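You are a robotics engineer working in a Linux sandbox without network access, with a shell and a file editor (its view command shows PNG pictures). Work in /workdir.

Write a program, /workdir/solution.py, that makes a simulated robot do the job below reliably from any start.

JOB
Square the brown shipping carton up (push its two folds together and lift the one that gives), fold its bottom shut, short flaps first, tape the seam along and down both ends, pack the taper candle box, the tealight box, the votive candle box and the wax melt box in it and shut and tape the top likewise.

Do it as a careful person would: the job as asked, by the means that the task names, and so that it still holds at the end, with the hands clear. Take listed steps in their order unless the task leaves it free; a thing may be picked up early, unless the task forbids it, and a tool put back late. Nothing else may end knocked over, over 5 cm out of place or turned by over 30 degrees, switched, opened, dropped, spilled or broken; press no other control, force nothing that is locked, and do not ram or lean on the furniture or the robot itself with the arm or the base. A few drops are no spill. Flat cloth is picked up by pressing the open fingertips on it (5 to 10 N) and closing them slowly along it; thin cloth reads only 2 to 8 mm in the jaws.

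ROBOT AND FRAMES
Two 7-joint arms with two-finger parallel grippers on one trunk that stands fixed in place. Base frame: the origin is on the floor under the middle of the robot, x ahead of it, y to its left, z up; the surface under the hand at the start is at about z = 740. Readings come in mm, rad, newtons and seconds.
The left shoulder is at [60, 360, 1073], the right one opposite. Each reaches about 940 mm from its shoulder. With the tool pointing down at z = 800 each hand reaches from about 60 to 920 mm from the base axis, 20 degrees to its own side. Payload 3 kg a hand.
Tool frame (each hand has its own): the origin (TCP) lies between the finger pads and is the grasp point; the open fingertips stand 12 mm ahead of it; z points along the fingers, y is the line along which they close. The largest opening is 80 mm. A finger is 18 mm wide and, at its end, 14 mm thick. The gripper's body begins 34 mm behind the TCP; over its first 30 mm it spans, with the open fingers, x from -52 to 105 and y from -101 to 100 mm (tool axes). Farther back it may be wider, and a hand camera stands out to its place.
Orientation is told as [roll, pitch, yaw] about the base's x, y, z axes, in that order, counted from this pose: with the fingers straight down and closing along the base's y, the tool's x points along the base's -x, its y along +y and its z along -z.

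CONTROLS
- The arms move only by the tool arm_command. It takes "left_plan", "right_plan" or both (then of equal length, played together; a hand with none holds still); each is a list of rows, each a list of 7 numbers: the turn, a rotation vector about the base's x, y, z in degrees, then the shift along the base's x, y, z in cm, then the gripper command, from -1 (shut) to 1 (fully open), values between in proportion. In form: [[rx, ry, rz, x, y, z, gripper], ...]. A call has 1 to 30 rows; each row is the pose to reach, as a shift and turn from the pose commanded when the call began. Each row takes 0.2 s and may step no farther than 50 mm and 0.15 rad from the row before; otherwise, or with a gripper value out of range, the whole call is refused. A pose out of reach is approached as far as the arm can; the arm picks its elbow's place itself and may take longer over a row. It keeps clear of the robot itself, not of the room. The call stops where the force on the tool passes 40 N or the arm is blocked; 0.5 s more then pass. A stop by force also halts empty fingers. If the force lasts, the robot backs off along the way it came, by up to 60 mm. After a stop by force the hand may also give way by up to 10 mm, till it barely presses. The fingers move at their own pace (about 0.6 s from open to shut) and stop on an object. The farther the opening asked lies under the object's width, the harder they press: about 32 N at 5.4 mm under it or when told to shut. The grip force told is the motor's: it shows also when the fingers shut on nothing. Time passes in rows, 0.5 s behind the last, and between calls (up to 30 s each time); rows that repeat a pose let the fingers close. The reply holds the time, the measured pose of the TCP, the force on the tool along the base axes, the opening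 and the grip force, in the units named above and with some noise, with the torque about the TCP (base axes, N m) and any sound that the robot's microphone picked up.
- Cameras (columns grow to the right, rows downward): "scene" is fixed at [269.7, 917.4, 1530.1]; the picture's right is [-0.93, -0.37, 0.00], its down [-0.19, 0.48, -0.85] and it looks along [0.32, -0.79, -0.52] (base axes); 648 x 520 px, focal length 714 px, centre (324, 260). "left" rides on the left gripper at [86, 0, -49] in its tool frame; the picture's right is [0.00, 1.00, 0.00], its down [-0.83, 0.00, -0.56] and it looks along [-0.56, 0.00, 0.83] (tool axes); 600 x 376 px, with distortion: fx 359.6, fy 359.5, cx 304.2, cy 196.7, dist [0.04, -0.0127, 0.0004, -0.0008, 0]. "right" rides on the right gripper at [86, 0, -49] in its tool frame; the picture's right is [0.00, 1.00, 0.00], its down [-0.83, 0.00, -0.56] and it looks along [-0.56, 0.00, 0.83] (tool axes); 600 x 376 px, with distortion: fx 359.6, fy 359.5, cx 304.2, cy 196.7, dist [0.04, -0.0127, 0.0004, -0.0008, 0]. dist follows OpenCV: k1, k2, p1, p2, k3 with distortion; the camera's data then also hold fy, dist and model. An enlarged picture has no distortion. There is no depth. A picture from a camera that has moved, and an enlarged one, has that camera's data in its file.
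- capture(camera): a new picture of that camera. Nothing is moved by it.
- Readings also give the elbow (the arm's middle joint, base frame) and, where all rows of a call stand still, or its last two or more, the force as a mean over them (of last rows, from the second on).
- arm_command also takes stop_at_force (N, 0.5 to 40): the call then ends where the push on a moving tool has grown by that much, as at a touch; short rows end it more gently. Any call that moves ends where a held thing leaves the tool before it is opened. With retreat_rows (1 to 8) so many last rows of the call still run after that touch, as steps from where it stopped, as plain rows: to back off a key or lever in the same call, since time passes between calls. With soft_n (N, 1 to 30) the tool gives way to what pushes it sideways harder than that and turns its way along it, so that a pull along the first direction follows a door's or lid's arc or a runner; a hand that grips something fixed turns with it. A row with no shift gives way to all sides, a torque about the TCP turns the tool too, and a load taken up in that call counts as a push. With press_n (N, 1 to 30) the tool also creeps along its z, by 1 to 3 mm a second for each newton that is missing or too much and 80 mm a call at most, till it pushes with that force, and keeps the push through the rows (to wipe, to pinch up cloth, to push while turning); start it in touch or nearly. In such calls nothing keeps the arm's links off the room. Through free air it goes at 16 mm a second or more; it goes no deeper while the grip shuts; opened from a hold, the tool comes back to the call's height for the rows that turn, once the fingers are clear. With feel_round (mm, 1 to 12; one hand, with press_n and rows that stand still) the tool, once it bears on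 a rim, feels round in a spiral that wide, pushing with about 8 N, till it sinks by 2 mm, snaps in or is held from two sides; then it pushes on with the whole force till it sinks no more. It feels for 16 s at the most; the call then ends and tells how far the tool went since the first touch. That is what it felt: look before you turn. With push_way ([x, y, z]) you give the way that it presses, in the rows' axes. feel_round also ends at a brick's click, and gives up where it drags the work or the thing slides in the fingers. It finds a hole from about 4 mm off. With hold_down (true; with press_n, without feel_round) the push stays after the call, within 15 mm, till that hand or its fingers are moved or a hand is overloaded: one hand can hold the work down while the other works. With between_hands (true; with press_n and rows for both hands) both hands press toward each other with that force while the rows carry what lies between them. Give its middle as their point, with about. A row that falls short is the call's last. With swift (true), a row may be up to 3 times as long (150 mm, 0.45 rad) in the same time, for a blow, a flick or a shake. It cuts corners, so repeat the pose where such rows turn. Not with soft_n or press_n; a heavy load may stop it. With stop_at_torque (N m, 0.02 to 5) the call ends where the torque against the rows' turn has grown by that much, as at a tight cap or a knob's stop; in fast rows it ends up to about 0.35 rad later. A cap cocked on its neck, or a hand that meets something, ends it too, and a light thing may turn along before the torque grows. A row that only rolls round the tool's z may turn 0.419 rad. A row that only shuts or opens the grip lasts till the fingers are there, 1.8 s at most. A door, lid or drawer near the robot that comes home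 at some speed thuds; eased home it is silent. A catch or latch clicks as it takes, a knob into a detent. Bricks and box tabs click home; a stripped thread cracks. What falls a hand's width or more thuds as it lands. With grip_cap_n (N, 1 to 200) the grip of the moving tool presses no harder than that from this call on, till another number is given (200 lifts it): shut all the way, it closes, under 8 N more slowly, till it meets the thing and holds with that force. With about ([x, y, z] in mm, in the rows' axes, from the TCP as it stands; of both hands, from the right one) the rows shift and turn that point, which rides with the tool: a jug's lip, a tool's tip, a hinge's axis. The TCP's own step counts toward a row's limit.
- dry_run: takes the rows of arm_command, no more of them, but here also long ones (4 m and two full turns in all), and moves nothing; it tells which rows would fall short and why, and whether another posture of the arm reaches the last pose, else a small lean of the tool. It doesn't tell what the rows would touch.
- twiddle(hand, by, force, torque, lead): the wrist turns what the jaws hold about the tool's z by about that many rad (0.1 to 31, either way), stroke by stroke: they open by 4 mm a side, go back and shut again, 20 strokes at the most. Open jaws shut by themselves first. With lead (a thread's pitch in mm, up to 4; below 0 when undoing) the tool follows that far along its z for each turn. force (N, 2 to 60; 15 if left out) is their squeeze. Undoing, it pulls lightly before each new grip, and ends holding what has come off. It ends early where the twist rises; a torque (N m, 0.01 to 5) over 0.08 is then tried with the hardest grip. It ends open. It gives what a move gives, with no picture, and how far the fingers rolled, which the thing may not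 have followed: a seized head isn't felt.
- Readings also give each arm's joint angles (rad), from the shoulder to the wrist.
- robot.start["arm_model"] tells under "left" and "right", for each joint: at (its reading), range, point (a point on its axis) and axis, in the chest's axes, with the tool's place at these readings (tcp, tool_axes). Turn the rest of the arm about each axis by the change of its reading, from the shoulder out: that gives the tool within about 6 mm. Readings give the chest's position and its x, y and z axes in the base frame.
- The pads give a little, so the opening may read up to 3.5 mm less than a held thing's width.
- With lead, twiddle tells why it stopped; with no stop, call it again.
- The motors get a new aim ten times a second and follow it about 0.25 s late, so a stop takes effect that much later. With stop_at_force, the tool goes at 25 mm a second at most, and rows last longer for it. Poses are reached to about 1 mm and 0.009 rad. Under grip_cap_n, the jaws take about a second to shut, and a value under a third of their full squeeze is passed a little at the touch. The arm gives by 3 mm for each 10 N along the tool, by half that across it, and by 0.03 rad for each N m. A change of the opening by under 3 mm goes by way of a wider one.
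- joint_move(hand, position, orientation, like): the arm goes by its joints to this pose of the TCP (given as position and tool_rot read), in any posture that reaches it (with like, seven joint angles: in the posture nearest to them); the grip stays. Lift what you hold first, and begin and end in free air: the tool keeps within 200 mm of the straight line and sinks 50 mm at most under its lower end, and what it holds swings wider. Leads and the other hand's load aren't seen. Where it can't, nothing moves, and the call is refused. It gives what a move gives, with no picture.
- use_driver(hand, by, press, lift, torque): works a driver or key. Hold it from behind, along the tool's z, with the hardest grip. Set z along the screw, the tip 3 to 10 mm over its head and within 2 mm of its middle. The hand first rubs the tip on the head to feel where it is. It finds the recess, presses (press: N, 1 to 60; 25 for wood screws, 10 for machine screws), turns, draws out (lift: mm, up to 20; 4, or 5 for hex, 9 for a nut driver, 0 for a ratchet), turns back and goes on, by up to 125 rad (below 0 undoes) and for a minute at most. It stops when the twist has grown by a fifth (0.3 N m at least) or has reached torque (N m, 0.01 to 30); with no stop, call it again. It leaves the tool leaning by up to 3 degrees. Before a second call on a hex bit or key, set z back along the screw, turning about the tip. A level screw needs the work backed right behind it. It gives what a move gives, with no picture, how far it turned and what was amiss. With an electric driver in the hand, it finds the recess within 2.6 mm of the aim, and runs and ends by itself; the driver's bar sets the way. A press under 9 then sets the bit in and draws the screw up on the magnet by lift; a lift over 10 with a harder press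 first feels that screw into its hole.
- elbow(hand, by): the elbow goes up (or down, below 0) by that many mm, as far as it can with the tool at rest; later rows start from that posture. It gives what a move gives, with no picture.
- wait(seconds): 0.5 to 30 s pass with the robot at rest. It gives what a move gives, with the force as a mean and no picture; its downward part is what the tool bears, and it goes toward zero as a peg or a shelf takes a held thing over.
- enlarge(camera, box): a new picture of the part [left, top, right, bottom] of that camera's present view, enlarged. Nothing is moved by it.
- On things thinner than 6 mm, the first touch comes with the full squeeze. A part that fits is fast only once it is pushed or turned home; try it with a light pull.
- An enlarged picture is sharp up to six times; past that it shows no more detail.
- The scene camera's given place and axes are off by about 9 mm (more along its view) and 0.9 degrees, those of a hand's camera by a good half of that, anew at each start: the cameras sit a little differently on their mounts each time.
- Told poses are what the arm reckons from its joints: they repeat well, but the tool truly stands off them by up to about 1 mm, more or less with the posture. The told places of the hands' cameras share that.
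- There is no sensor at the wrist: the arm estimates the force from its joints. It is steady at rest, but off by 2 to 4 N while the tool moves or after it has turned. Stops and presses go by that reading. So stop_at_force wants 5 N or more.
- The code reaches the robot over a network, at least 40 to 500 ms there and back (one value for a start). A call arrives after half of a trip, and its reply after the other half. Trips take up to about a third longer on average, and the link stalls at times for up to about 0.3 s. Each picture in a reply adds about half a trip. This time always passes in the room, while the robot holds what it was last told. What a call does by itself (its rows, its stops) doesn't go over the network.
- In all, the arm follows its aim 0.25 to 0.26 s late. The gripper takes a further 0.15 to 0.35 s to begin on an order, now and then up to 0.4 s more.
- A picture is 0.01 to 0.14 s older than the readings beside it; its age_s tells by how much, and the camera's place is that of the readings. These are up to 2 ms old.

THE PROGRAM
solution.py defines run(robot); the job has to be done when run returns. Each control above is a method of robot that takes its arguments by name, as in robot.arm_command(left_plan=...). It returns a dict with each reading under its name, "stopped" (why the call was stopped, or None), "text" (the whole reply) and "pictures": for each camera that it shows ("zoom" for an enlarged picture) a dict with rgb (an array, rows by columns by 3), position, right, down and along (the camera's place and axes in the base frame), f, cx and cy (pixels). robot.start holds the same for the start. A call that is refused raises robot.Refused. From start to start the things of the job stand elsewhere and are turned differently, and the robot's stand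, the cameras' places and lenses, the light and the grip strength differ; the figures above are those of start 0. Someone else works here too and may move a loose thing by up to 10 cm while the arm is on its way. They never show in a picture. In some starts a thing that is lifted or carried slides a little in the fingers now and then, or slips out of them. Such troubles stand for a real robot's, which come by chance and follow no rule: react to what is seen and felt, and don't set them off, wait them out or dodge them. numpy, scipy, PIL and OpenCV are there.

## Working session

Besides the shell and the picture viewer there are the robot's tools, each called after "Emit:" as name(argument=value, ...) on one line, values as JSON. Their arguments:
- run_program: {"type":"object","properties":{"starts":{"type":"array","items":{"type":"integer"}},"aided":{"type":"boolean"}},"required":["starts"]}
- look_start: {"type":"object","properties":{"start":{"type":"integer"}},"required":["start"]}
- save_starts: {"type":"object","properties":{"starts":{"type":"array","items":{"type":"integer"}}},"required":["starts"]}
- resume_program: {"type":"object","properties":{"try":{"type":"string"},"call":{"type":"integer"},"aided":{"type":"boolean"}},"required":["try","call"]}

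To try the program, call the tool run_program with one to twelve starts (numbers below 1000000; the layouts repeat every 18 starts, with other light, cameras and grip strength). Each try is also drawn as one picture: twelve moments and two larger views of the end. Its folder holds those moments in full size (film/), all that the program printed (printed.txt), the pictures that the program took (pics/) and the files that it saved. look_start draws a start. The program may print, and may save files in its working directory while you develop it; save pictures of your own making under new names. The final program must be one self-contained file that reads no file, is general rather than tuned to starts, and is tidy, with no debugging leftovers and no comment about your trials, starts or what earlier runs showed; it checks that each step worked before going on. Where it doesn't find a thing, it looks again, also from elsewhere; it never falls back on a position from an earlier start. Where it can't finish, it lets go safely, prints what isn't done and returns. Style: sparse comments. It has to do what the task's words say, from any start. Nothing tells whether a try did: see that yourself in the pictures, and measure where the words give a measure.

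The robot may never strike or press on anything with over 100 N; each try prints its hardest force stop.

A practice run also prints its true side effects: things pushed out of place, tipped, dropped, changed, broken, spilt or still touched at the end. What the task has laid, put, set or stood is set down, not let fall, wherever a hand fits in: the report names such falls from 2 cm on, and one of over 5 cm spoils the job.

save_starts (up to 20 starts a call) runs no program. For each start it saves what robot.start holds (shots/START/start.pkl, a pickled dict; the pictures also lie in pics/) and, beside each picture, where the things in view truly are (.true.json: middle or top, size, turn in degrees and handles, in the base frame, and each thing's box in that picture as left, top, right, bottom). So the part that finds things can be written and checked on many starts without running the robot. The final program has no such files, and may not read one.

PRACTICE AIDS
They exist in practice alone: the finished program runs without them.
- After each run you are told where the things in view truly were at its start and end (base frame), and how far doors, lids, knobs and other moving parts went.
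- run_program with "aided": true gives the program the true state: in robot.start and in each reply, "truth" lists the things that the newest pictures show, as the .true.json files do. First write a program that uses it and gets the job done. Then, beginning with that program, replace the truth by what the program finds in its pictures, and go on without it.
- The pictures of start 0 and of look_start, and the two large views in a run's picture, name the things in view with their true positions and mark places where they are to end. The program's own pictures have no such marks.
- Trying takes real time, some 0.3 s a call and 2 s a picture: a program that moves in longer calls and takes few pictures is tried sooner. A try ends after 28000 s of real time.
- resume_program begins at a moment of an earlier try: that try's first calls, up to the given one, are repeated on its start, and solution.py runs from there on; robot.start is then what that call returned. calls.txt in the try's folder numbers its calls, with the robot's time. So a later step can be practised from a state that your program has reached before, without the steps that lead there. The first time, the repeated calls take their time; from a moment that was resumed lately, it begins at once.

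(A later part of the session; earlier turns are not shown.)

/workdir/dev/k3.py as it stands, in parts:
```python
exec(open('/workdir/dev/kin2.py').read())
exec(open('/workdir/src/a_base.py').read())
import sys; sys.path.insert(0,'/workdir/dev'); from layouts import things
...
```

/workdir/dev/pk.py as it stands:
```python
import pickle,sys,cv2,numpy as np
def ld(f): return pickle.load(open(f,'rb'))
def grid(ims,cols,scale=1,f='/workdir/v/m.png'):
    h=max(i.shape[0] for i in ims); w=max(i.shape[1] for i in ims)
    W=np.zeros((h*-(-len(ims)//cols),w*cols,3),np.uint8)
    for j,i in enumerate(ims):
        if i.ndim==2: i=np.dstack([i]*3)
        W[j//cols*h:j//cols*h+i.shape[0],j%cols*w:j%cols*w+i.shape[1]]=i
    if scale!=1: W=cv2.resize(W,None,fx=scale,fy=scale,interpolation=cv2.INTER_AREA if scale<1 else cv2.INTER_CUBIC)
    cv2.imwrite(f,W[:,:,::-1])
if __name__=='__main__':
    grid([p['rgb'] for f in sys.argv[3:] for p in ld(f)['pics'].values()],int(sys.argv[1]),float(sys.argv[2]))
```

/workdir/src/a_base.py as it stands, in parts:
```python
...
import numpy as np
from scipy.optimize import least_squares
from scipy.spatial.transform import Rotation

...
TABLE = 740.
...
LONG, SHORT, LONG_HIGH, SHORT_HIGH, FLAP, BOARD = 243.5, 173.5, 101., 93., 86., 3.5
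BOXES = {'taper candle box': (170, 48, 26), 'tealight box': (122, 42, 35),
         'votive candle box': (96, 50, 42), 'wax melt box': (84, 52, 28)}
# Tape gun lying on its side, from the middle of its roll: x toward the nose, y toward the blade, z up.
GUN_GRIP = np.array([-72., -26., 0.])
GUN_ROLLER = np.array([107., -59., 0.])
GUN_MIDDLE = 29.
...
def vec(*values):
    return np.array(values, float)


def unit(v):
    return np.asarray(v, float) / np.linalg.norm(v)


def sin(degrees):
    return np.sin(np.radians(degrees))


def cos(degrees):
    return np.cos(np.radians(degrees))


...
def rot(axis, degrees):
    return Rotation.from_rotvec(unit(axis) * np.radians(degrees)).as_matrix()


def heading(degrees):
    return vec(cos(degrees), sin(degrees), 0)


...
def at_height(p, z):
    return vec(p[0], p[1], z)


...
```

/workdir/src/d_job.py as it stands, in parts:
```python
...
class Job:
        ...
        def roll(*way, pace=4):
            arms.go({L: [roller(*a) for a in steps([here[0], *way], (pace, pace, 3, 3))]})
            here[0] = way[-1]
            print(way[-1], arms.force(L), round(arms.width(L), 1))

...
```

View /workdir/v/m.png

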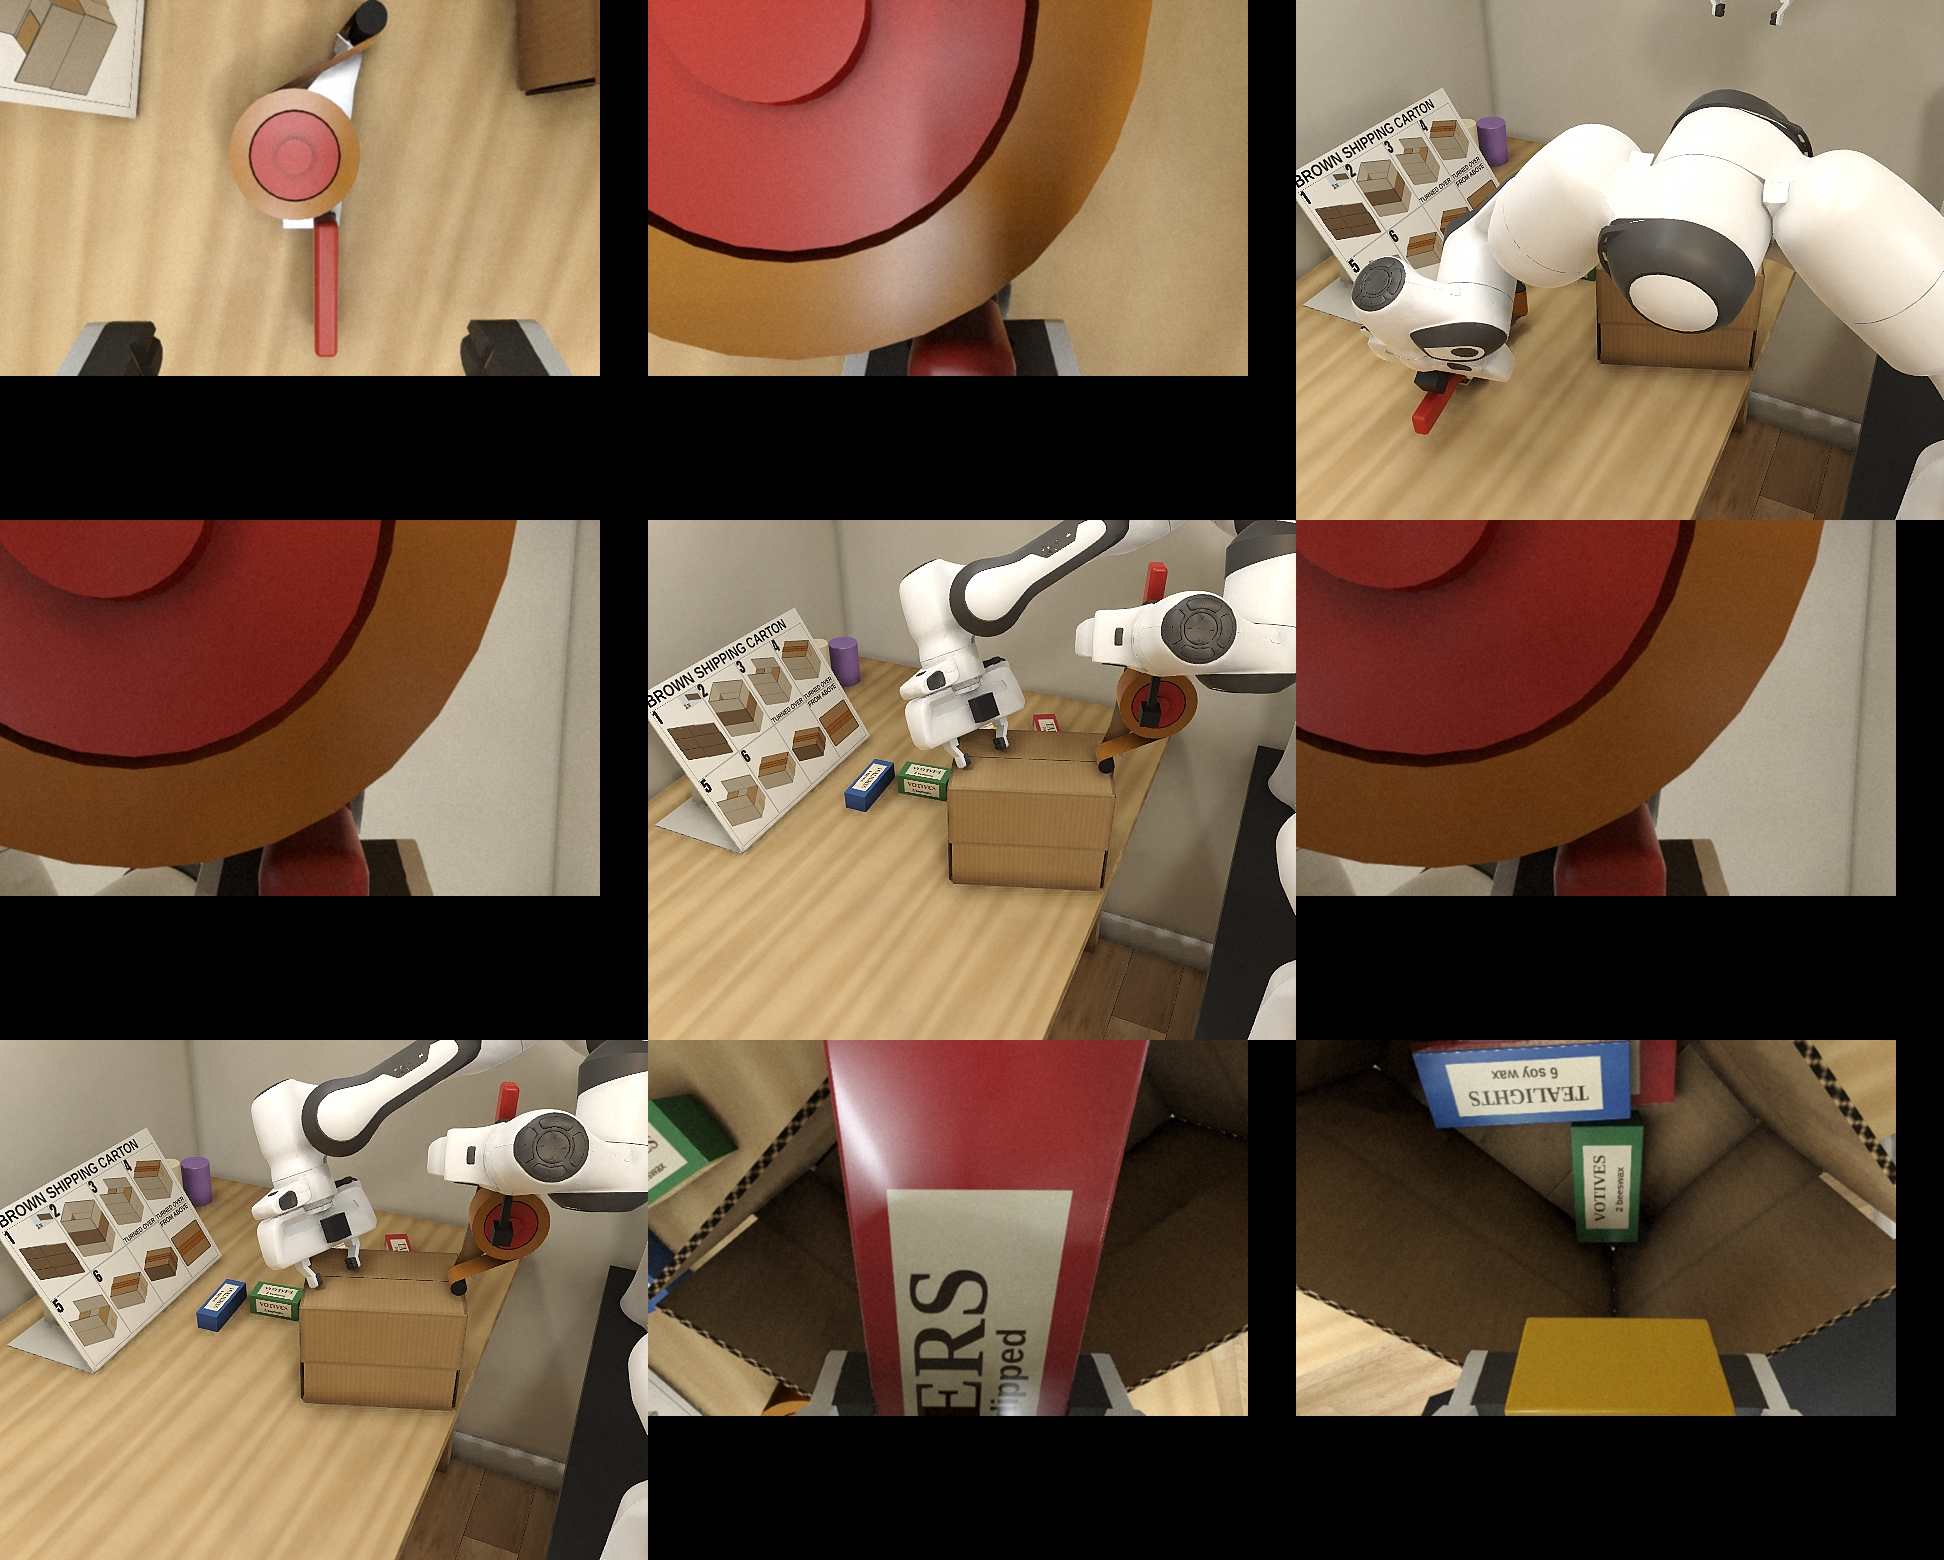

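```bash
cd /workdir && cat > src/c_fit.py <<'E'


class View:
    """A hand camera's picture without distortion, with maps of its edges in twelve directions."""

    WAYS = 12

    def __init__(self, picture, mount, rows=312):
        self.mount = mount
        self.place = np.array(picture['position'], float)
        self.axes = np.column_stack([picture[key] for key in ('right', 'down', 'along')])
        self.focal, self.centre = vec(picture['f'], picture.get('fy', picture['f'])), vec(picture['cx'], picture['cy'])
        lens = np.diag([*self.focal, 1.])
        lens[:2, 2] = self.centre
        self.rgb = cv2.undistort(np.ascontiguousarray(picture['rgb'], np.uint8), lens, vec(*picture.get('dist', [0] * 5)))
        self.limit = vec(self.rgb.shape[1] - 14, rows)

        r, g, b = cv2.split(np.log(cv2.GaussianBlur(self.rgb.astype(np.float32), (0, 0), 0.7) + 25))
        layers = cv2.merge([(r + g + b) / 3, r - g, (g - b) * 0.7])
        layers -= 0.8 * cv2.GaussianBlur(layers, (0, 0), 3)
        slopes = [cv2.Scharr(layers, -1, *order) for order in ((1, 0), (0, 1))]
        grid = np.dstack(np.mgrid[-6:7, -6:7][::-1])
        strength = []
        for way in np.arange(self.WAYS) * 180 / self.WAYS:
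            along, across = heading(way)[:2], heading(way + 90)[:2]
            line = np.exp(-(grid @ along) ** 2 / 18 - (grid @ across) ** 2 / 0.4)
            slope = cv2.filter2D(cv2.addWeighted(slopes[0], across[0], slopes[1], across[1], 0), -1, line / line.sum())
            strength.append(np.linalg.norm(slope, axis=2))
        strength = np.array(strength)
        strength = np.maximum(strength - 0.8 * np.roll(strength, self.WAYS // 2, 0), 0) / max(3 * np.median(strength[::3]), 0.1)
        self.strength = strength
        near = np.array([cv2.GaussianBlur(cv2.dilate(self.belief(s), np.ones((11, 11))), (0, 0), 3) for s in strength])
        self.near = near - 0.6 * near.mean(0) - 0.15

    @staticmethod
    def belief(strength):
        return strength ** 2 / (1 + strength ** 2)

    def eye(self):
        return self.place + self.axes @ self.mount[:3]

    def true_axes(self):
        return self.axes @ cv2.Rodrigues(np.radians(self.mount[3:]))[0]

    def project(self, points):
        d = (points - self.eye()) @ self.true_axes()
        return self.centre + self.focal * d[..., :2] / np.maximum(d[..., 2:], 1e-3)

    def on_level(self, pixels, z):
        rays = np.c_[(pixels - self.centre) / self.focal, np.ones(len(pixels))] @ self.true_axes().T
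        return self.eye() + rays * (z - self.eye()[2]) / np.minimum(rays[:, 2:], -1e-3)

    def shows(self, pixels):
        return (pixels[..., 0] > 13) & (pixels[..., 1] > 9) & (pixels[..., 0] < self.limit[0]) & (pixels[..., 1] < self.limit[1])

    def read(self, maps, pixels, *layer):
        inside = self.shows(pixels)
        column, row = np.moveaxis((pixels * inside[..., None] + 0.5).astype(int), -1, 0)
        return maps[(*layer, row, column)], inside

    def directions(self, points, tangents):
        along = self.project(points + tangents) - self.project(points)
        angle = np.arctan2(along[:, 1], along[:, 0])
        return np.rint(angle / np.pi * self.WAYS).astype(int) % self.WAYS, np.c_[-np.sin(angle), np.cos(angle)]

    def match(self, points, tangents, blur):
        """For each point of a model's edge: its normal, the likeliest edge pixel on it and that pixel's weight."""
        pixels = self.project(points)
        way, normal = self.directions(points, tangents)
        offsets = np.arange(-np.ceil(2.5 * blur) - 1, np.ceil(2.5 * blur) + 2)
        line = pixels[:, None] + offsets[:, None] * normal[:, None]
        profile = map_coordinates(self.strength, [way[:, None] + 0 * offsets, line[..., 1], line[..., 0]], order=1)
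        before, here, after = profile[:, :-2], profile[:, 1:-1], profile[:, 2:]
        offset = offsets[1:-1] + (after - before) / np.maximum(2 * (2 * here - before - after), 1e-6)
        weight = ((here > before) & (here >= after)) * self.belief(here) * np.exp(-(offset / blur) ** 2 / 2)
        best = np.arange(len(points)), (weight * here ** 0.2).argmax(1)
        return normal, pixels + normal * np.clip(offset[best], -99, 99)[:, None], weight[best]


def block(size, pace=12.):
    """A block's half size and its edges as rows of point, tangent and the two faces' normals."""
    half, axes, rows = np.array(size) / 2, np.eye(3), []
    for i, j, k in ((0, 1, 2), (1, 2, 0), (2, 0, 1)):
        count = int(size[i] / pace)
        for a, b, t in itertools.product((-1, 1), (-1, 1), (np.arange(count) - (count - 1) / 2) * pace):
            rows.append([axes[i] * t + (axes[j] * a + axes[k] * b) * half, axes[i], axes[j] * a, axes[k] * b])
    return half, np.array(rows)


def ring(radius, pace=7.):
    """The upper rim of a cylinder, in the form of a block."""
    angles = np.linspace(0, 360, int(2 * np.pi * radius / pace), endpoint=False)
    return np.zeros(3), np.array([[heading(a) * radius, heading(a + 90), Z, Z] for a in angles])


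class Model:
    """Rigid parts, and a function that places them for a state [x, y, yaw, ...]."""

    def __init__(self, parts, placing, give):
        self.halves = np.array([half for half, _ in parts])
        self.rows = np.concatenate([rows for _, rows in parts])
        self.owner = np.concatenate([[i] * len(rows) for i, (_, rows) in enumerate(parts)]).astype(int)
        self.placing = placing
        self.give = vec(*give)

    def points(self, state, which):
        origins, turns = self.placing(state)
        return origins[self.owner[which]] + np.einsum('nij,nj->ni', turns[self.owner[which]], self.rows[which, 0])

    def visible(self, state, view):
        """Indices, places and tangents of the edge points that face the camera and aren't hidden or joined."""
        origins, turns = self.placing(state)
        points, tangents, a, b = np.einsum('nij,nkj->kni', turns[self.owner], self.rows)
        points = points + origins[self.owner]
        sight = view.eye() - points
        which = np.flatnonzero(np.maximum((sight * a).sum(1), (sight * b).sum(1)) > 0)

        def local(p):
            return (p - origins[:, None]) @ turns

        halves = self.halves[:, None]
        for out, back in ((a, b), (b, a)):
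            which = which[~(np.abs(local((points + 1.2 * out - 0.7 * back)[which])) < halves).all(2).any(0)]
        start = local((points + 0.2 * (a + b))[which])
        way = local(view.eye()[None]) - start + 1e-9
        enter, leave = (-np.sign(way) * halves - start) / way, (np.sign(way) * halves - start) / way
        which = which[~(np.maximum(enter.max(2), 0) < leave.min(2)).any(0)]
        return which, points[which], tangents[which]

    def matches(self, state, view, blur):
        which, points, tangents = self.visible(state, view)
        shown = view.shows(view.project(points))
        return which[shown], *view.match(points[shown], tangents[shown], blur)

    def support(self, state, views, blur=1.5):
        """How well each visible edge point is borne out by the pictures, from 0 to 1."""
        return np.concatenate([self.matches(state, view, blur)[3] for view in views])

    def merit(self, state, views, blur=1.5):
        return (self.support(state, views, blur) - 0.3).sum()

    def search(self, states, views, reach, pace, count):
        """The best few of some states, each slid over the table."""
        line = np.arange(-(reach // pace), reach // pace + 1) * pace
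        shifts = np.array(list(itertools.product(line, line, [0.])))
        found = []
        for state in states:
            score = np.zeros(len(shifts))
            for view in views:
                _, points, tangents = self.visible(state, view)
                stride = 1 + len(points) // 90
                points, tangents = points[::stride], tangents[::stride]
                value, inside = view.read(view.near, view.project(points + shifts[:, None]), view.directions(points, tangents)[0])
                score += (value * inside).sum(1) * stride
            found.append((score.max(), np.r_[state[:2] + shifts[score.argmax(), :2], state[2:]]))
        best = []
        for _, state in sorted(found, key=lambda f: -f[0]):
            if all(np.abs(state - other).max() > 11 for other in best):
                best.append(state)
        return best[:count]

    def refine(self, state, views, blurs=(6, 4, 3, 2, 1.5, 1.2)):
        state = state.copy()
        adjust([(self, state, views)], blurs)
        return state


MOUNT_GIVE = vec(4, 4, 5, 0.5, 0.5, 0.5)


def adjust(sightings, blurs, mounts=()):
    """Fits the states of (model, state, views), and the cameras' mount errors if given, in place."""
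    unknowns = [*mounts, *(state for _, state, _ in sightings)]
    gives = np.concatenate([MOUNT_GIVE] * len(mounts) + [model.give for model, _, _ in sightings])
    first = np.cumsum([0] + [len(u) for u in unknowns])
    for blur in blurs:
        normal, pull = np.eye(len(gives)), np.zeros(len(gives))
        pull[:6 * len(mounts)] = -np.ravel(mounts) / gives[:6 * len(mounts)]
        for model, state, views in sightings:
            for view in views:
                which, across, found, weight = model.matches(state, view, blur)

                def misses():
                    return ((found - view.project(model.points(state, which))) * across).sum(1)

                miss, slopes = misses(), np.zeros((len(gives), len(which)))
                for values, start in zip(unknowns, first):
                    if len(which) and (values is state or values is view.mount):
                        for i in np.flatnonzero(gives[start:start + len(values)]):
                            values[i] += 0.01
                            slopes[start + i] = (miss - misses()) * 100 * gives[start + i]
                            values[i] -= 0.01
                normal += slopes * weight / (2 * blur) ** 2 @ slopes.T
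                pull += slopes * weight / (2 * blur) ** 2 @ miss
        change = np.linalg.solve(normal, pull) * gives
        for values, start in zip(unknowns, first):
            values += change[start:start + len(values)]


def carton_model(rim=None):
    """Lying, or standing with its upper hinges at rim. State: x, y, yaw, skew and the four upper flaps' bends."""
    lengths, heights = vec(LONG, SHORT, LONG, SHORT) - BOARD, vec(LONG_HIGH, SHORT_HIGH, LONG_HIGH, SHORT_HIGH)
    parts = [block((length, BOARD, height)) for length, height in zip(lengths, heights)]
    parts += [block((length - 5, BOARD, FLAP)) for length in lengths] * 2

    def placing(state):
        along = np.array([X, heading(state[3]), -X, -heading(state[3])])
        inward = along[:, [1, 0, 2]] * (-1, 1, 0)
        middles = np.roll(along * lengths[:, None], 1, 0) / 2 - inward * BOARD / 2
        bends = np.r_[np.zeros(4), state[4:], np.full(4, 90 if rim == UPRIGHT else 180)][:, None]
        along, up = np.tile(along, (3, 1)), Z * cos(bends) + np.tile(inward, (3, 1)) * sin(bends)
        origins = np.tile(middles, (3, 1)) + Z * np.r_[0 * heights, heights, -heights][:, None] / 2
        origins[4:] += up[4:] * FLAP / 2
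        turn = rot(Z, state[2])
        if rim:
            origins += Z * (rim - LONG_HIGH / 2)
        else:
            origins, turn = origins - middles[0] + Y * BOARD / 2, turn @ rot(X, 90)
        return at_height(state, TABLE) + origins @ turn.T, turn @ np.stack([along, np.cross(up, along), up], 2)

    return Model(parts, placing, (30, 30, 10, 10) + (10 if rim else 0,) * 4)


def rigid_model(parts, origins):
    """State: x, y, yaw of a thing on the table."""
    def placing(state):
        turn = rot(Z, state[2])
        return at_height(state, TABLE) + np.array(origins) @ turn.T, np.array([turn] * len(parts))
    return Model(parts, placing, (30, 30, 20))


GUN_PARTS = [ring(54), ring(38), ring(12.5), block((130, 22, 32), 7)]
GUN_ORIGINS = np.array([(0, 0, 53), (0, 0, 53), (107, -59, 55), (-122, -26, 29)], float)
CARTON = {rim: carton_model(rim) for rim in (None, UPRIGHT, UPENDED)}
MODELS = {name: rigid_model([block(size, 7)], [(0, 0, size[2] / 2)]) for name, size in BOXES.items()}
MODELS[GUN] = rigid_model(GUN_PARTS, GUN_ORIGINS)
E
python3 - <<'E'
s=open('/workdir/src/a_base.py').read()
s=s.replace("from scipy.optimize import least_squares\n","from scipy.ndimage import map_coordinates\n")
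s=s.replace("BOXES = {","# Height of the upper long flaps' hinges with the carton on its shut bottom, and on its open top flaps.\nUPRIGHT, UPENDED = 102.7, 187.\nBOXES = {")
s=s.replace("GUN_GRIP =","GUN = 'tape gun'\nGUN_GRIP =")
s=s.replace("return Rotation.from_rotvec(unit(axis) * np.radians(degrees)).as_matrix()","return cv2.Rodrigues(unit(axis) * np.radians(degrees))[0]")
open('/workdir/src/a_base.py','w').write(s)
E
cat > dev/vt.py <<'E'
import sys,glob,time; sys.path.insert(0,'/workdir/dev')
from pk import *
for f in ('a_base','c_fit'): exec(open(f'/workdir/src/{f}.py').read())
np.set_printoptions(precision=1,suppress=True,linewidth=200)
def draw(view,items,z=1,crop=None):
    im=cv2.resize(view.rgb,None,fx=z,fy=z,interpolation=cv2.INTER_CUBIC); al=[]
    for m,st in items:
        w,n,f,wt=m.matches(st,view,1.5); px=view.project(m.points(st,w)); al+=list(px)
        for p,q in zip(px,wt): cv2.circle(im,tuple(np.int32(np.rint((p+.5)*z-.5))),1 if z>1 else 0,(0,255,255) if q>.35 else (255,0,255),-1)
    if crop and al:
        c=np.int32(np.mean(al,0)*z); x=max(0,c[0]-crop//2); y=max(0,c[1]-crop//2); im=im[y:y+crop,x:x+crop]
    return im
def survey(s):
    M={L:np.zeros(6),R:np.zeros(6)}; V=[]; T={}
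    for f in sorted(glob.glob(f'/workdir/runs/054_start{s}/look*.pkl')):
        d=ld(f); T.update(d['truth'])
        V+=[View(p,M[c]) for c,p in d['pics'].items() if c!='scene']
    S={n:vec(*T[n]['centre'][:2],T[n]['yaw']) for n in BOXES}
    t=T['red tape gun']; S[GUN]=vec(*(t['centre']+rot(Z,t['yaw'])@vec(34,9,0))[:2],t['yaw'])
    return M,V,S,T
E
python3 - <<'E'
exec(open('/workdir/dev/vt.py').read())
for s in (0,1,4,10,12,14):
    t0=time.time(); M,V,S,T=survey(s); t1=time.time()
    C=CARTON[None]
    c=C.search([vec(520,80,y,0,0,0,0,0) for y in range(-180,180,5)],V[2:],200,12,4); t2=time.time()
    print(s,[n for n in T if n[0]=='C'],T.get('C',{}).get('centre'),T.get('C',{}).get('yaw'))
    C.give[3]=0
    c=[C.refine(x,V,(8,6,4,4)) for x in c]
    print([(x[:3],round(C.merit(x,V,4))) for x in c]); t3=time.time()
    c=max(c,key=lambda x:C.merit(x,V,4))
    E={n:x.copy() for n,x in S.items()}
    sg=[(C,c,V)]+[(MODELS[n],x,V) for n,x in E.items()]
    adjust(sg,(6,5,4,3,3,2,2,1.5,1.2,1.2,1,1),list(M.values()))
    print('  ',c[:3],M[L],M[R],*[E[n]-S[n] for n in S]); print('  ',[round(float(m.support(x,V).mean()),2) for m,x,_ in sg],np.diff([t0,t1,t2,t3,time.time()]))
    if s==0: grid([draw(V[i],[x[:2] for x in sg],2) for i in (0,1,5,7)],2,.8)
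E
```

```text
0 ['C', 'C inside', 'C left wall', 'C left top flap', 'C left bottom flap', 'C front top flap', 'C front bottom flap', 'C right bottom flap', 'C back bottom flap', 'C right wall', 'C back wall', 'C back top flap', 'C right top flap'] [544.0, 7.0, 742.0] -84.0
[(array([541.5,  10.5, -84.7]), 417), (array([533.9,  81.9,  95.6]), 259), (array([539.1,  82.5,  92.2]), 220), (array([ 557.8,   -2.3, -171. ]), 78)]
   [543.3   6.5 -84.6] [ 5.2  1.4  1.  -0.7 -0.1  0.6] [ 0.1 -1.6  4.9  0.4 -0.2  0.6] [-1.6 -0.3  0.1] [-2.1 -0.9 -0.5] [-0.4 -0.8 -0.6] [-1.3 -1.4 -0.6] [ 0.4 -1.9 -0.5]
   [0.73, 0.91, 0.84, 0.87, 0.87, 0.85] [2.9 2.4 0.4 0.7]
1 ['C', 'C inside', 'C left top flap', 'C front top flap', 'C left wall', 'C left bottom flap', 'C front bottom flap', 'C back top flap', 'C back wall', 'C right top flap', 'C right wall', 'C back bottom flap', 'C right bottom flap'] [396.0, 19.0, 742.0] -81.0
[(array([398. ,  16.6, -81.2]), 441), (array([398.3,  19.4, -81.6]), 441), (array([413.3, -83.2,  99.6]), 238), (array([ 414.1,    2.4, -170.6]), 135)]
   [396.3  19.9 -81.6] [-7.6  2.6  2.6  0.3  0.1  0.6] [ 0.2  3.7 -4.8 -0.2  0.1 -0. ] [-0.9  0.1 -0.4] [-0.3 -0.2  0.5] [-0.6  0.1  0.4] [-0.8 -0.4 -0.3] [-0.1 -3.   0. ]
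   [0.73, 0.95, 0.85, 0.91, 0.91, 0.81] [2.8 2.3 0.4 0.7]
4 ['C', 'C inside', 'C left wall', 'C left bottom flap', 'C front bottom flap', 'C left top flap', 'C front top flap', 'C back wall', 'C back bottom flap', 'C back top flap', 'C right top flap', 'C right wall', 'C right bottom flap'] [530.0, 105.0, 742.0] -90.0
[(array([530.2, 105. , -89.6]), 380), (array([531.6, -64.3,  90.5]), 239), (array([529. , -63.8,  89.7]), 229), (array([528.7, 105.5, -87.6]), 332)]
   [530.4 105.9 -90.1] [-2.8  1.3  2.8 -0.3  0.1  0.4] [-4.6  1.9 -8.9  0.2 -0.2 -0.5] [-0.6 -1.4  0.1] [ 0.4 -0.7  0.1] [ 0.2 -0.1  0.5] [ 0.2 -1.3  0.1] [ 2.  -2.5 -0.7]
   [0.58, 0.89, 0.85, 0.84, 0.87, 0.82] [2.6 2.3 0.4 0.8]
10 ['C', 'C inside', 'C left top flap', 'C front top flap', 'C left wall', 'C left bottom flap', 'C front bottom flap', 'C back top flap', 'C back wall', 'C right top flap', 'C back bottom flap', 'C right wall', 'C right bottom flap'] [504.0, 92.0, 742.0] -90.0
[(array([504.4,  91.8, -89.8]), 445), (array([502.8,  91.8, -89.2]), 440), (array([505.4, -77.2,  90.5]), 324), (array([491. ,  86.7, -85.5]), 238)]
   [504.4  92.3 -90.2] [ 0.2 -1.1 14.9  0.  -0.3  0.4] [  2.    3.9 -10.9   0.2  -0.1   0.3] [1.6 1.1 0.1] [ 0.8  1.1 -0.2] [0.6 1.1 0.6] [1.4 2.1 0.2] [ 0.5 -2.2 -0.1]
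   [0.67, 0.9, 0.87, 0.87, 0.84, 0.79] [2.6 2.4 0.4 0.7]
12 ['C inside', 'C back bottom flap', 'C back wall', 'C back top flap', 'C front bottom flap', 'C left bottom flap', 'C left wall', 'C front top flap', 'C left top flap', 'C'] [510.0, 182.0, 742.0] 89.0
[(array([510.9, 179.1,  89.5]), 354), (array([507.7, 112.5, -94.2]), 192), (array([515.5, 108.7, -86.6]), 147), (array([ 528.1,  100. , -176.2]), 172)]
   [510.7 181.8  89.4] [-4.9  0.9  3.6  0.1 -0.   0.3] [  3.1   5.5 -19.6   0.5  -0.   -0.5] [ 1.  -0.3  0. ] [ 1.9 -2.1  0.2] [ 1.1 -1.2  0.4] [ 1.7 -1.3  0.1] [ 2.1 -2.1 -0.4]
   [0.72, 0.88, 0.88, 0.87, 0.82, 0.84] [2.6 2.3 0.4 0.7]
14 ['C', 'C inside', 'C left bottom flap', 'C left wall', 'C front bottom flap', 'C left top flap', 'C front top flap', 'C right bottom flap', 'C right wall', 'C back bottom flap', 'C back wall', 'C right top flap', 'C back top flap'] [592.0, 82.0, 742.0] -82.0
[(array([592.3,  82.3, -82.2]), 467), (array([615. , -86. ,  97.9]), 303), (array([528.3, -92.4,  91.2]), 112), (array([580.2, 151.3, 101. ]), 150)]
   [592.   82.5 -82.3] [-2.1 -2.4  7.4  0.2  0.5  0. ] [-1.9  3.4  1.5  0.4  0.4 -0.2] [0.1 0.2 0.1] [-1.5  0.4 -0.2] [-0.6  1.3  0.5] [-1.4  1.5  0.2] [ 1.6 -1.9 -0.9]
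   [0.67, 0.86, 0.83, 0.87, 0.83, 0.85] [2.6 2.4 0.4 0.7]
```

View /workdir/v/m.png

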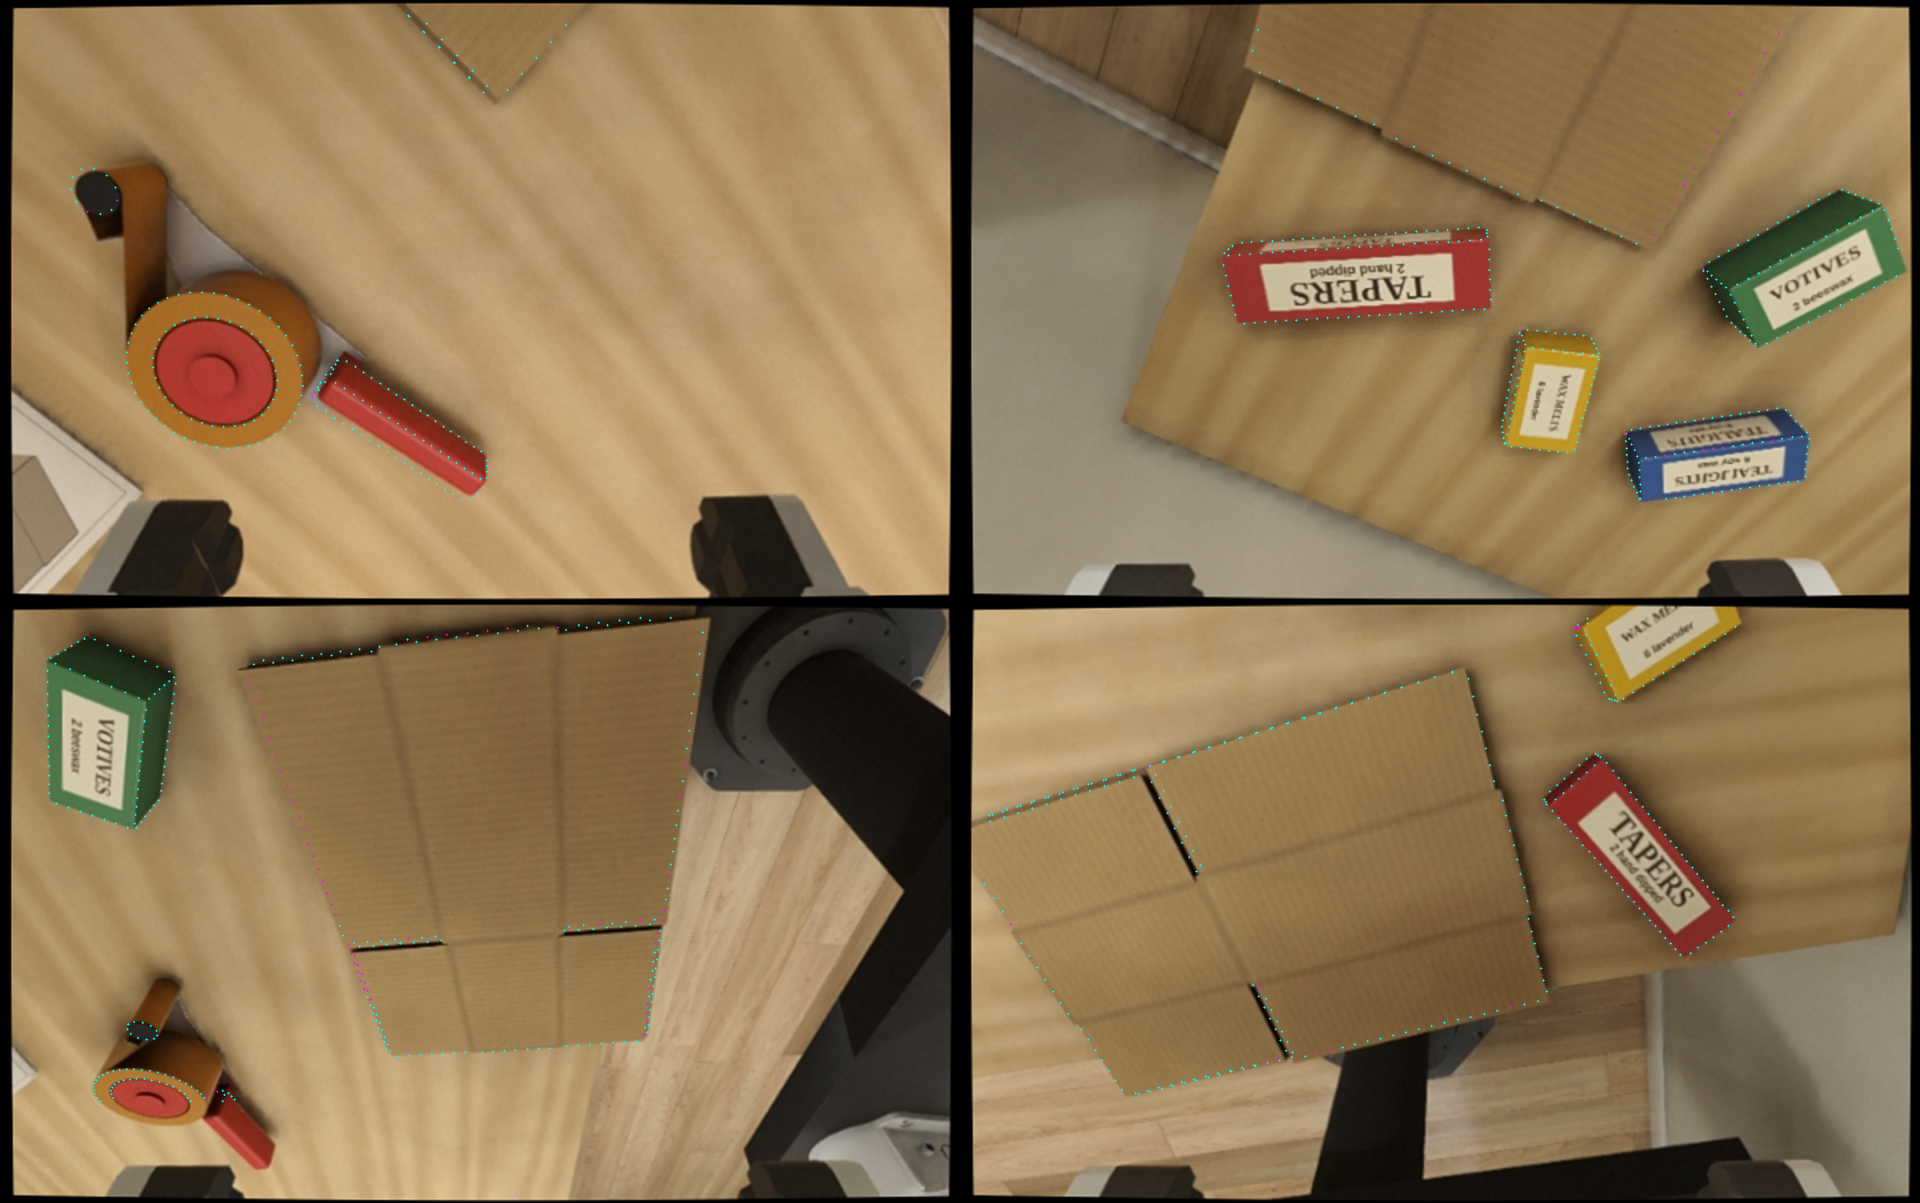

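```bash
cd /workdir && python3 - <<'E'
src=open('/workdir/dev/vt.py').read().replace("exec(open(f'/workdir/src/{f}.py').read())","exec(open(f'/workdir/src/{f}.py').read().replace('self.mount[3:]','self.mount[3:6]').replace('self.centre + self.focal *','self.centre + self.focal*(1+self.mount[6]/100) *').replace('vec(4, 4, 5, 0.5, 0.5, 0.5)','vec(4,4,10,.5,.5,.5,2)').replace('6 * len(mounts)','7*len(mounts)'))").replace('zeros(6)','zeros(7)')
exec(src)
ims=[]
for s in (0,1,4,10,12,14):
    M,V,S,T=survey(s)
    C=CARTON[None]; C.give[3]=0
    c=vec(*T['C']['centre'][:2],T['C']['yaw'],0,0,0,0,0); c0=c.copy()
    E={n:x.copy() for n,x in S.items()}
    sg=[(C,c,V)]+[(MODELS[n],E[n],V) for n in BOXES]
    adjust(sg,(8,6,5,4,3,3,2,2,1.5,1.2,1.2,1,1,1,1),list(M.values()))
    print(s,(c-c0)[:3],M[L],M[R],*[E[n]-S[n] for n in BOXES],[round(float(m.support(x,V).mean()),2) for m,x,_ in sg])
    def pl(st):
        t=rot(Z,st[2]); return at_height(st,TABLE)+(GUN_ORIGINS+st[3:].reshape(4,3))@t.T,np.array([t]*4)
    G=Model([ring(54),ring(38),ring(12.5),block((128,20,29),7)],pl,(0,0,0)+(3,)*12); g=G.refine(np.r_[S[GUN],np.zeros(12)],V,(3,2,2,1.5,1,1,1,1)); print('     gun',g[3:],G.support(g,V).mean().round(2))
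E
```

```text
0 [-0.6 -0.2 -0.6] [ 5.6  2.3  3.  -0.5 -0.2  0.5 -0.2] [ 0.1 -2.4  1.8  0.3 -0.2  0.6  0.7] [-1.8 -0.2  0. ] [-1.9 -1.3 -0.5] [-0.1 -1.1 -0.6] [-1.3 -1.6 -0.7] [0.74, 0.9, 0.84, 0.85, 0.87]
     gun [ 2.  -0.2 -0.8  1.6  0.1 -0.7 -1.7 -0.6 -1.4  1.5  0.  -0.8] 0.8
1 [ 1.4  1.6 -0.5] [-4.8 -1.   3.7  0.1 -0.2  0.3  0.6] [ 0.4  3.3 -6.5 -0.3  0.1  0.1  0.2] [-1.6  0.3 -0.6] [ 0.1 -0.1  0.4] [-0.5 -0.2  0.3] [-1.5 -0.7 -0.4] [0.76, 0.95, 0.84, 0.93, 0.91]
     gun [ 3.2 -0.8 -4.5  1.  -0.8 -1.  -1.2  0.3  0.1  0.4 -0.4  1. ] 0.76
4 [ 0.4  0.9 -0.2] [-3.9  2.  -1.  -0.1  0.2  0.6  1. ] [-4.4  2.1 -4.3  0.3 -0.2 -0.5 -1. ] [-0.5 -1.2  0.1] [ 0.1 -1.   0. ] [-0.  -0.4  0.5] [-0.1 -1.2  0.2] [0.59, 0.88, 0.85, 0.84, 0.87]
     gun [ 3.2  1.9  0.1  3.1  2.1  0.   0.   0.7 -0.2  1.6  0.7 -0.9] 0.88
10 [-0.2  1.8 -0.1] [ 2.5 -5.8 18.6 -0.3 -0.6  0.4  0.1] [  0.8   3.2 -14.2   0.    0.1   0.2   0.1] [ 1.7 -0.1  0.2] [2.  1.9 0. ] [2.5 1.  0.6] [2.  0.6 0.4] [0.67, 0.91, 0.9, 0.9, 0.85]
     gun [ 0.8 -1.4  2.4 -0.  -0.2  2.  -2.1  0.1  1.1  1.3  0.5  1.3] 0.72
12 [ 0.7 -0.3  0.4] [-3.6 -0.4  6.9 -0.  -0.1  0.3 -0.5] [  3.    5.5 -22.1   0.5  -0.   -0.5   0.5] [ 1.  -0.1  0. ] [ 2.1 -2.2  0.2] [ 1.  -1.3  0.4] [ 1.9 -1.2  0.2] [0.73, 0.88, 0.88, 0.87, 0.82]
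     gun [ 2.7  1.  -0.1  2.6  1.2  0.3 -0.4  0.7  0.6  1.3 -1.4  0.9] 0.9
14 [-0.1  0.4 -0.3] [-2.3 -3.   8.8  0.1  0.5  0.  -0.2] [-2.   3.3  1.5  0.4  0.5 -0.2  0. ] [0.2 0.2 0.1] [-1.8  0.6 -0. ] [-0.6  1.3  0.5] [-1.3  1.6  0.3] [0.67, 0.85, 0.82, 0.87, 0.82]
     gun [ 2.7  0.9 -1.   2.5  1.3 -1.  -0.6 -1.   0.4 -0.   0.7 -2.1] 0.91
```

```bash
cd /workdir && python3 - <<'E'
import re
s=open('src/c_fit.py').read()
s=s.replace("vec(4, 4, 5, 0.5, 0.5, 0.5)","vec(4, 4, 10, 0.4, 0.4, 0.4)").replace("block((130, 22, 32), 7)","block((128, 20, 29), 7)").replace("(107, -59, 55), (-122, -26, 29)","(103.5, -59.5, 55), (-123.5, -26.5, 29)")
open('src/c_fit.py','w').write(s)
s=open('src/a_base.py').read()
s=s.replace("[-72., -26., 0.]","[-74.5, -26.5, 0.]").replace("[107., -59., 0.]","[104.5, -59.5, 0.]")
open('src/a_base.py','w').write(s)
s=open('dev/vt.py').read().replace('vec(34,9,0)','vec(36.5,9.6,0)'); open('dev/vt.py','w').write(s)
exec(open('/workdir/dev/vt.py').read())
from layouts import things
im=np.full((800,1000,3),255,np.uint8)
cols=dict(zip(BOXES,((255,0,0),(0,0,255),(0,160,0),(200,200,0))))
def put(v,P,col):
    c,ins=v.read(v.rgb,v.project(P)); c=np.log(c[ins]+8.)
    for r,g,b in c: cv2.circle(im,(int(400+(r-g)*300),int(550-(g-b)*300)),1,col,-1)
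def do(V,S,c):
    for v in V:
        for n,(l,w,h) in BOXES.items(): put(v,at_height(S[n],740+h)+np.array([(a*l*.44,b*w*.3,0) for a in(-1,1) for b in(-1,1)])@rot(Z,S[n][2]).T,cols[n])
        put(v,at_height(c,747)+np.random.uniform(-80,80,(3,3))*(1,1,0),(0,0,0)); put(v,vec(700,200,740)+np.random.uniform(-80,80,(3,3))*(1,1,0),(150,150,150))
        if GUN in S: put(v,at_height(S[GUN],793)+np.array([heading(a)*46 for a in range(0,360,90)]),(255,130,0)); put(v,at_height(S[GUN],793)+np.array([heading(a)*25 for a in range(0,360,90)]),(255,0,255))
for s in (0,1,4,10,12,14):
    M,V,S,T=survey(s); C=CARTON[None]; C.give[3]=0
    c=vec(*T['C']['centre'][:2],T['C']['yaw'],0,0,0,0,0)
    res=[]
    for k in range(5):
        for h in M: M[h][:]=(res[0][1][h]+np.random.randn(6)*MOUNT_GIVE) if k else 0
        sg=[(C,c.copy(),V)]+[(MODELS[n],x.copy(),V) for n,x in S.items()]
        adjust(sg,(12,10,8,8,6,6,5,4,4,3,3,2,2,1.5,1.2,1.2),list(M.values()))
        res.append((sum(m.merit(x,V) for m,x,_ in sg),{h:M[h].copy() for h in M}))
    print(s,[round(r[0]) for r in res],max(res,key=lambda r:r[0])[1])
    for h in M: M[h][:]=res[0][1][h]
    do(V,S,c)
for x in np.arange(-1,2,.5): cv2.putText(im,str(x),(int(400+x*300),790),0,.5,(0,0,0)); cv2.putText(im,str(x),(0,int(550-x*300)),0,.5,(0,0,0))
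grid([im],1)
E
```

```text
0 [1171, 1146, 1171, 1171, 1171] {'left': array([ 5.3,  2.4,  0.6, -0.5, -0.2,  0.6]), 'right': array([-0.1, -2. ,  4.9,  0.4, -0.1,  0.5])}
1 [1313, 1313, 1313, 1312, 1312] {'left': array([-7.5,  2.1,  2.8,  0.3,  0.1,  0.6]), 'right': array([ 0.4,  3.7, -4.8, -0.2,  0.1, -0. ])}
4 [1306, 1307, 1306, 1308, 1307] {'left': array([-3.1,  1.2,  3.3, -0.3,  0.2,  0.5]), 'right': array([-4.5,  1.7, -8.8,  0.2, -0.2, -0.5])}
10 [1300, 1297, 1298, 1298, 1299] {'left': array([ 0.1, -1.9, 14.7, -0.1, -0.3,  0.4]), 'right': array([  1.8,   3.9, -11.2,   0.2,  -0. ,   0.3])}
12 [1428, 1430, 1430, 1430, 1430] {'left': array([-4.6,  0.5,  4.4,  0.1, -0. ,  0.2]), 'right': array([  2.9,   5.5, -19.8,   0.5,  -0. ,  -0.5])}
14 [1095, 1087, 1097, 1097, 1089] {'left': array([-2.7, -3.2,  7.9,  0.1,  0.5,  0.1]), 'right': array([-1.8,  3.1,  1.7,  0.4,  0.4, -0.2])}
```

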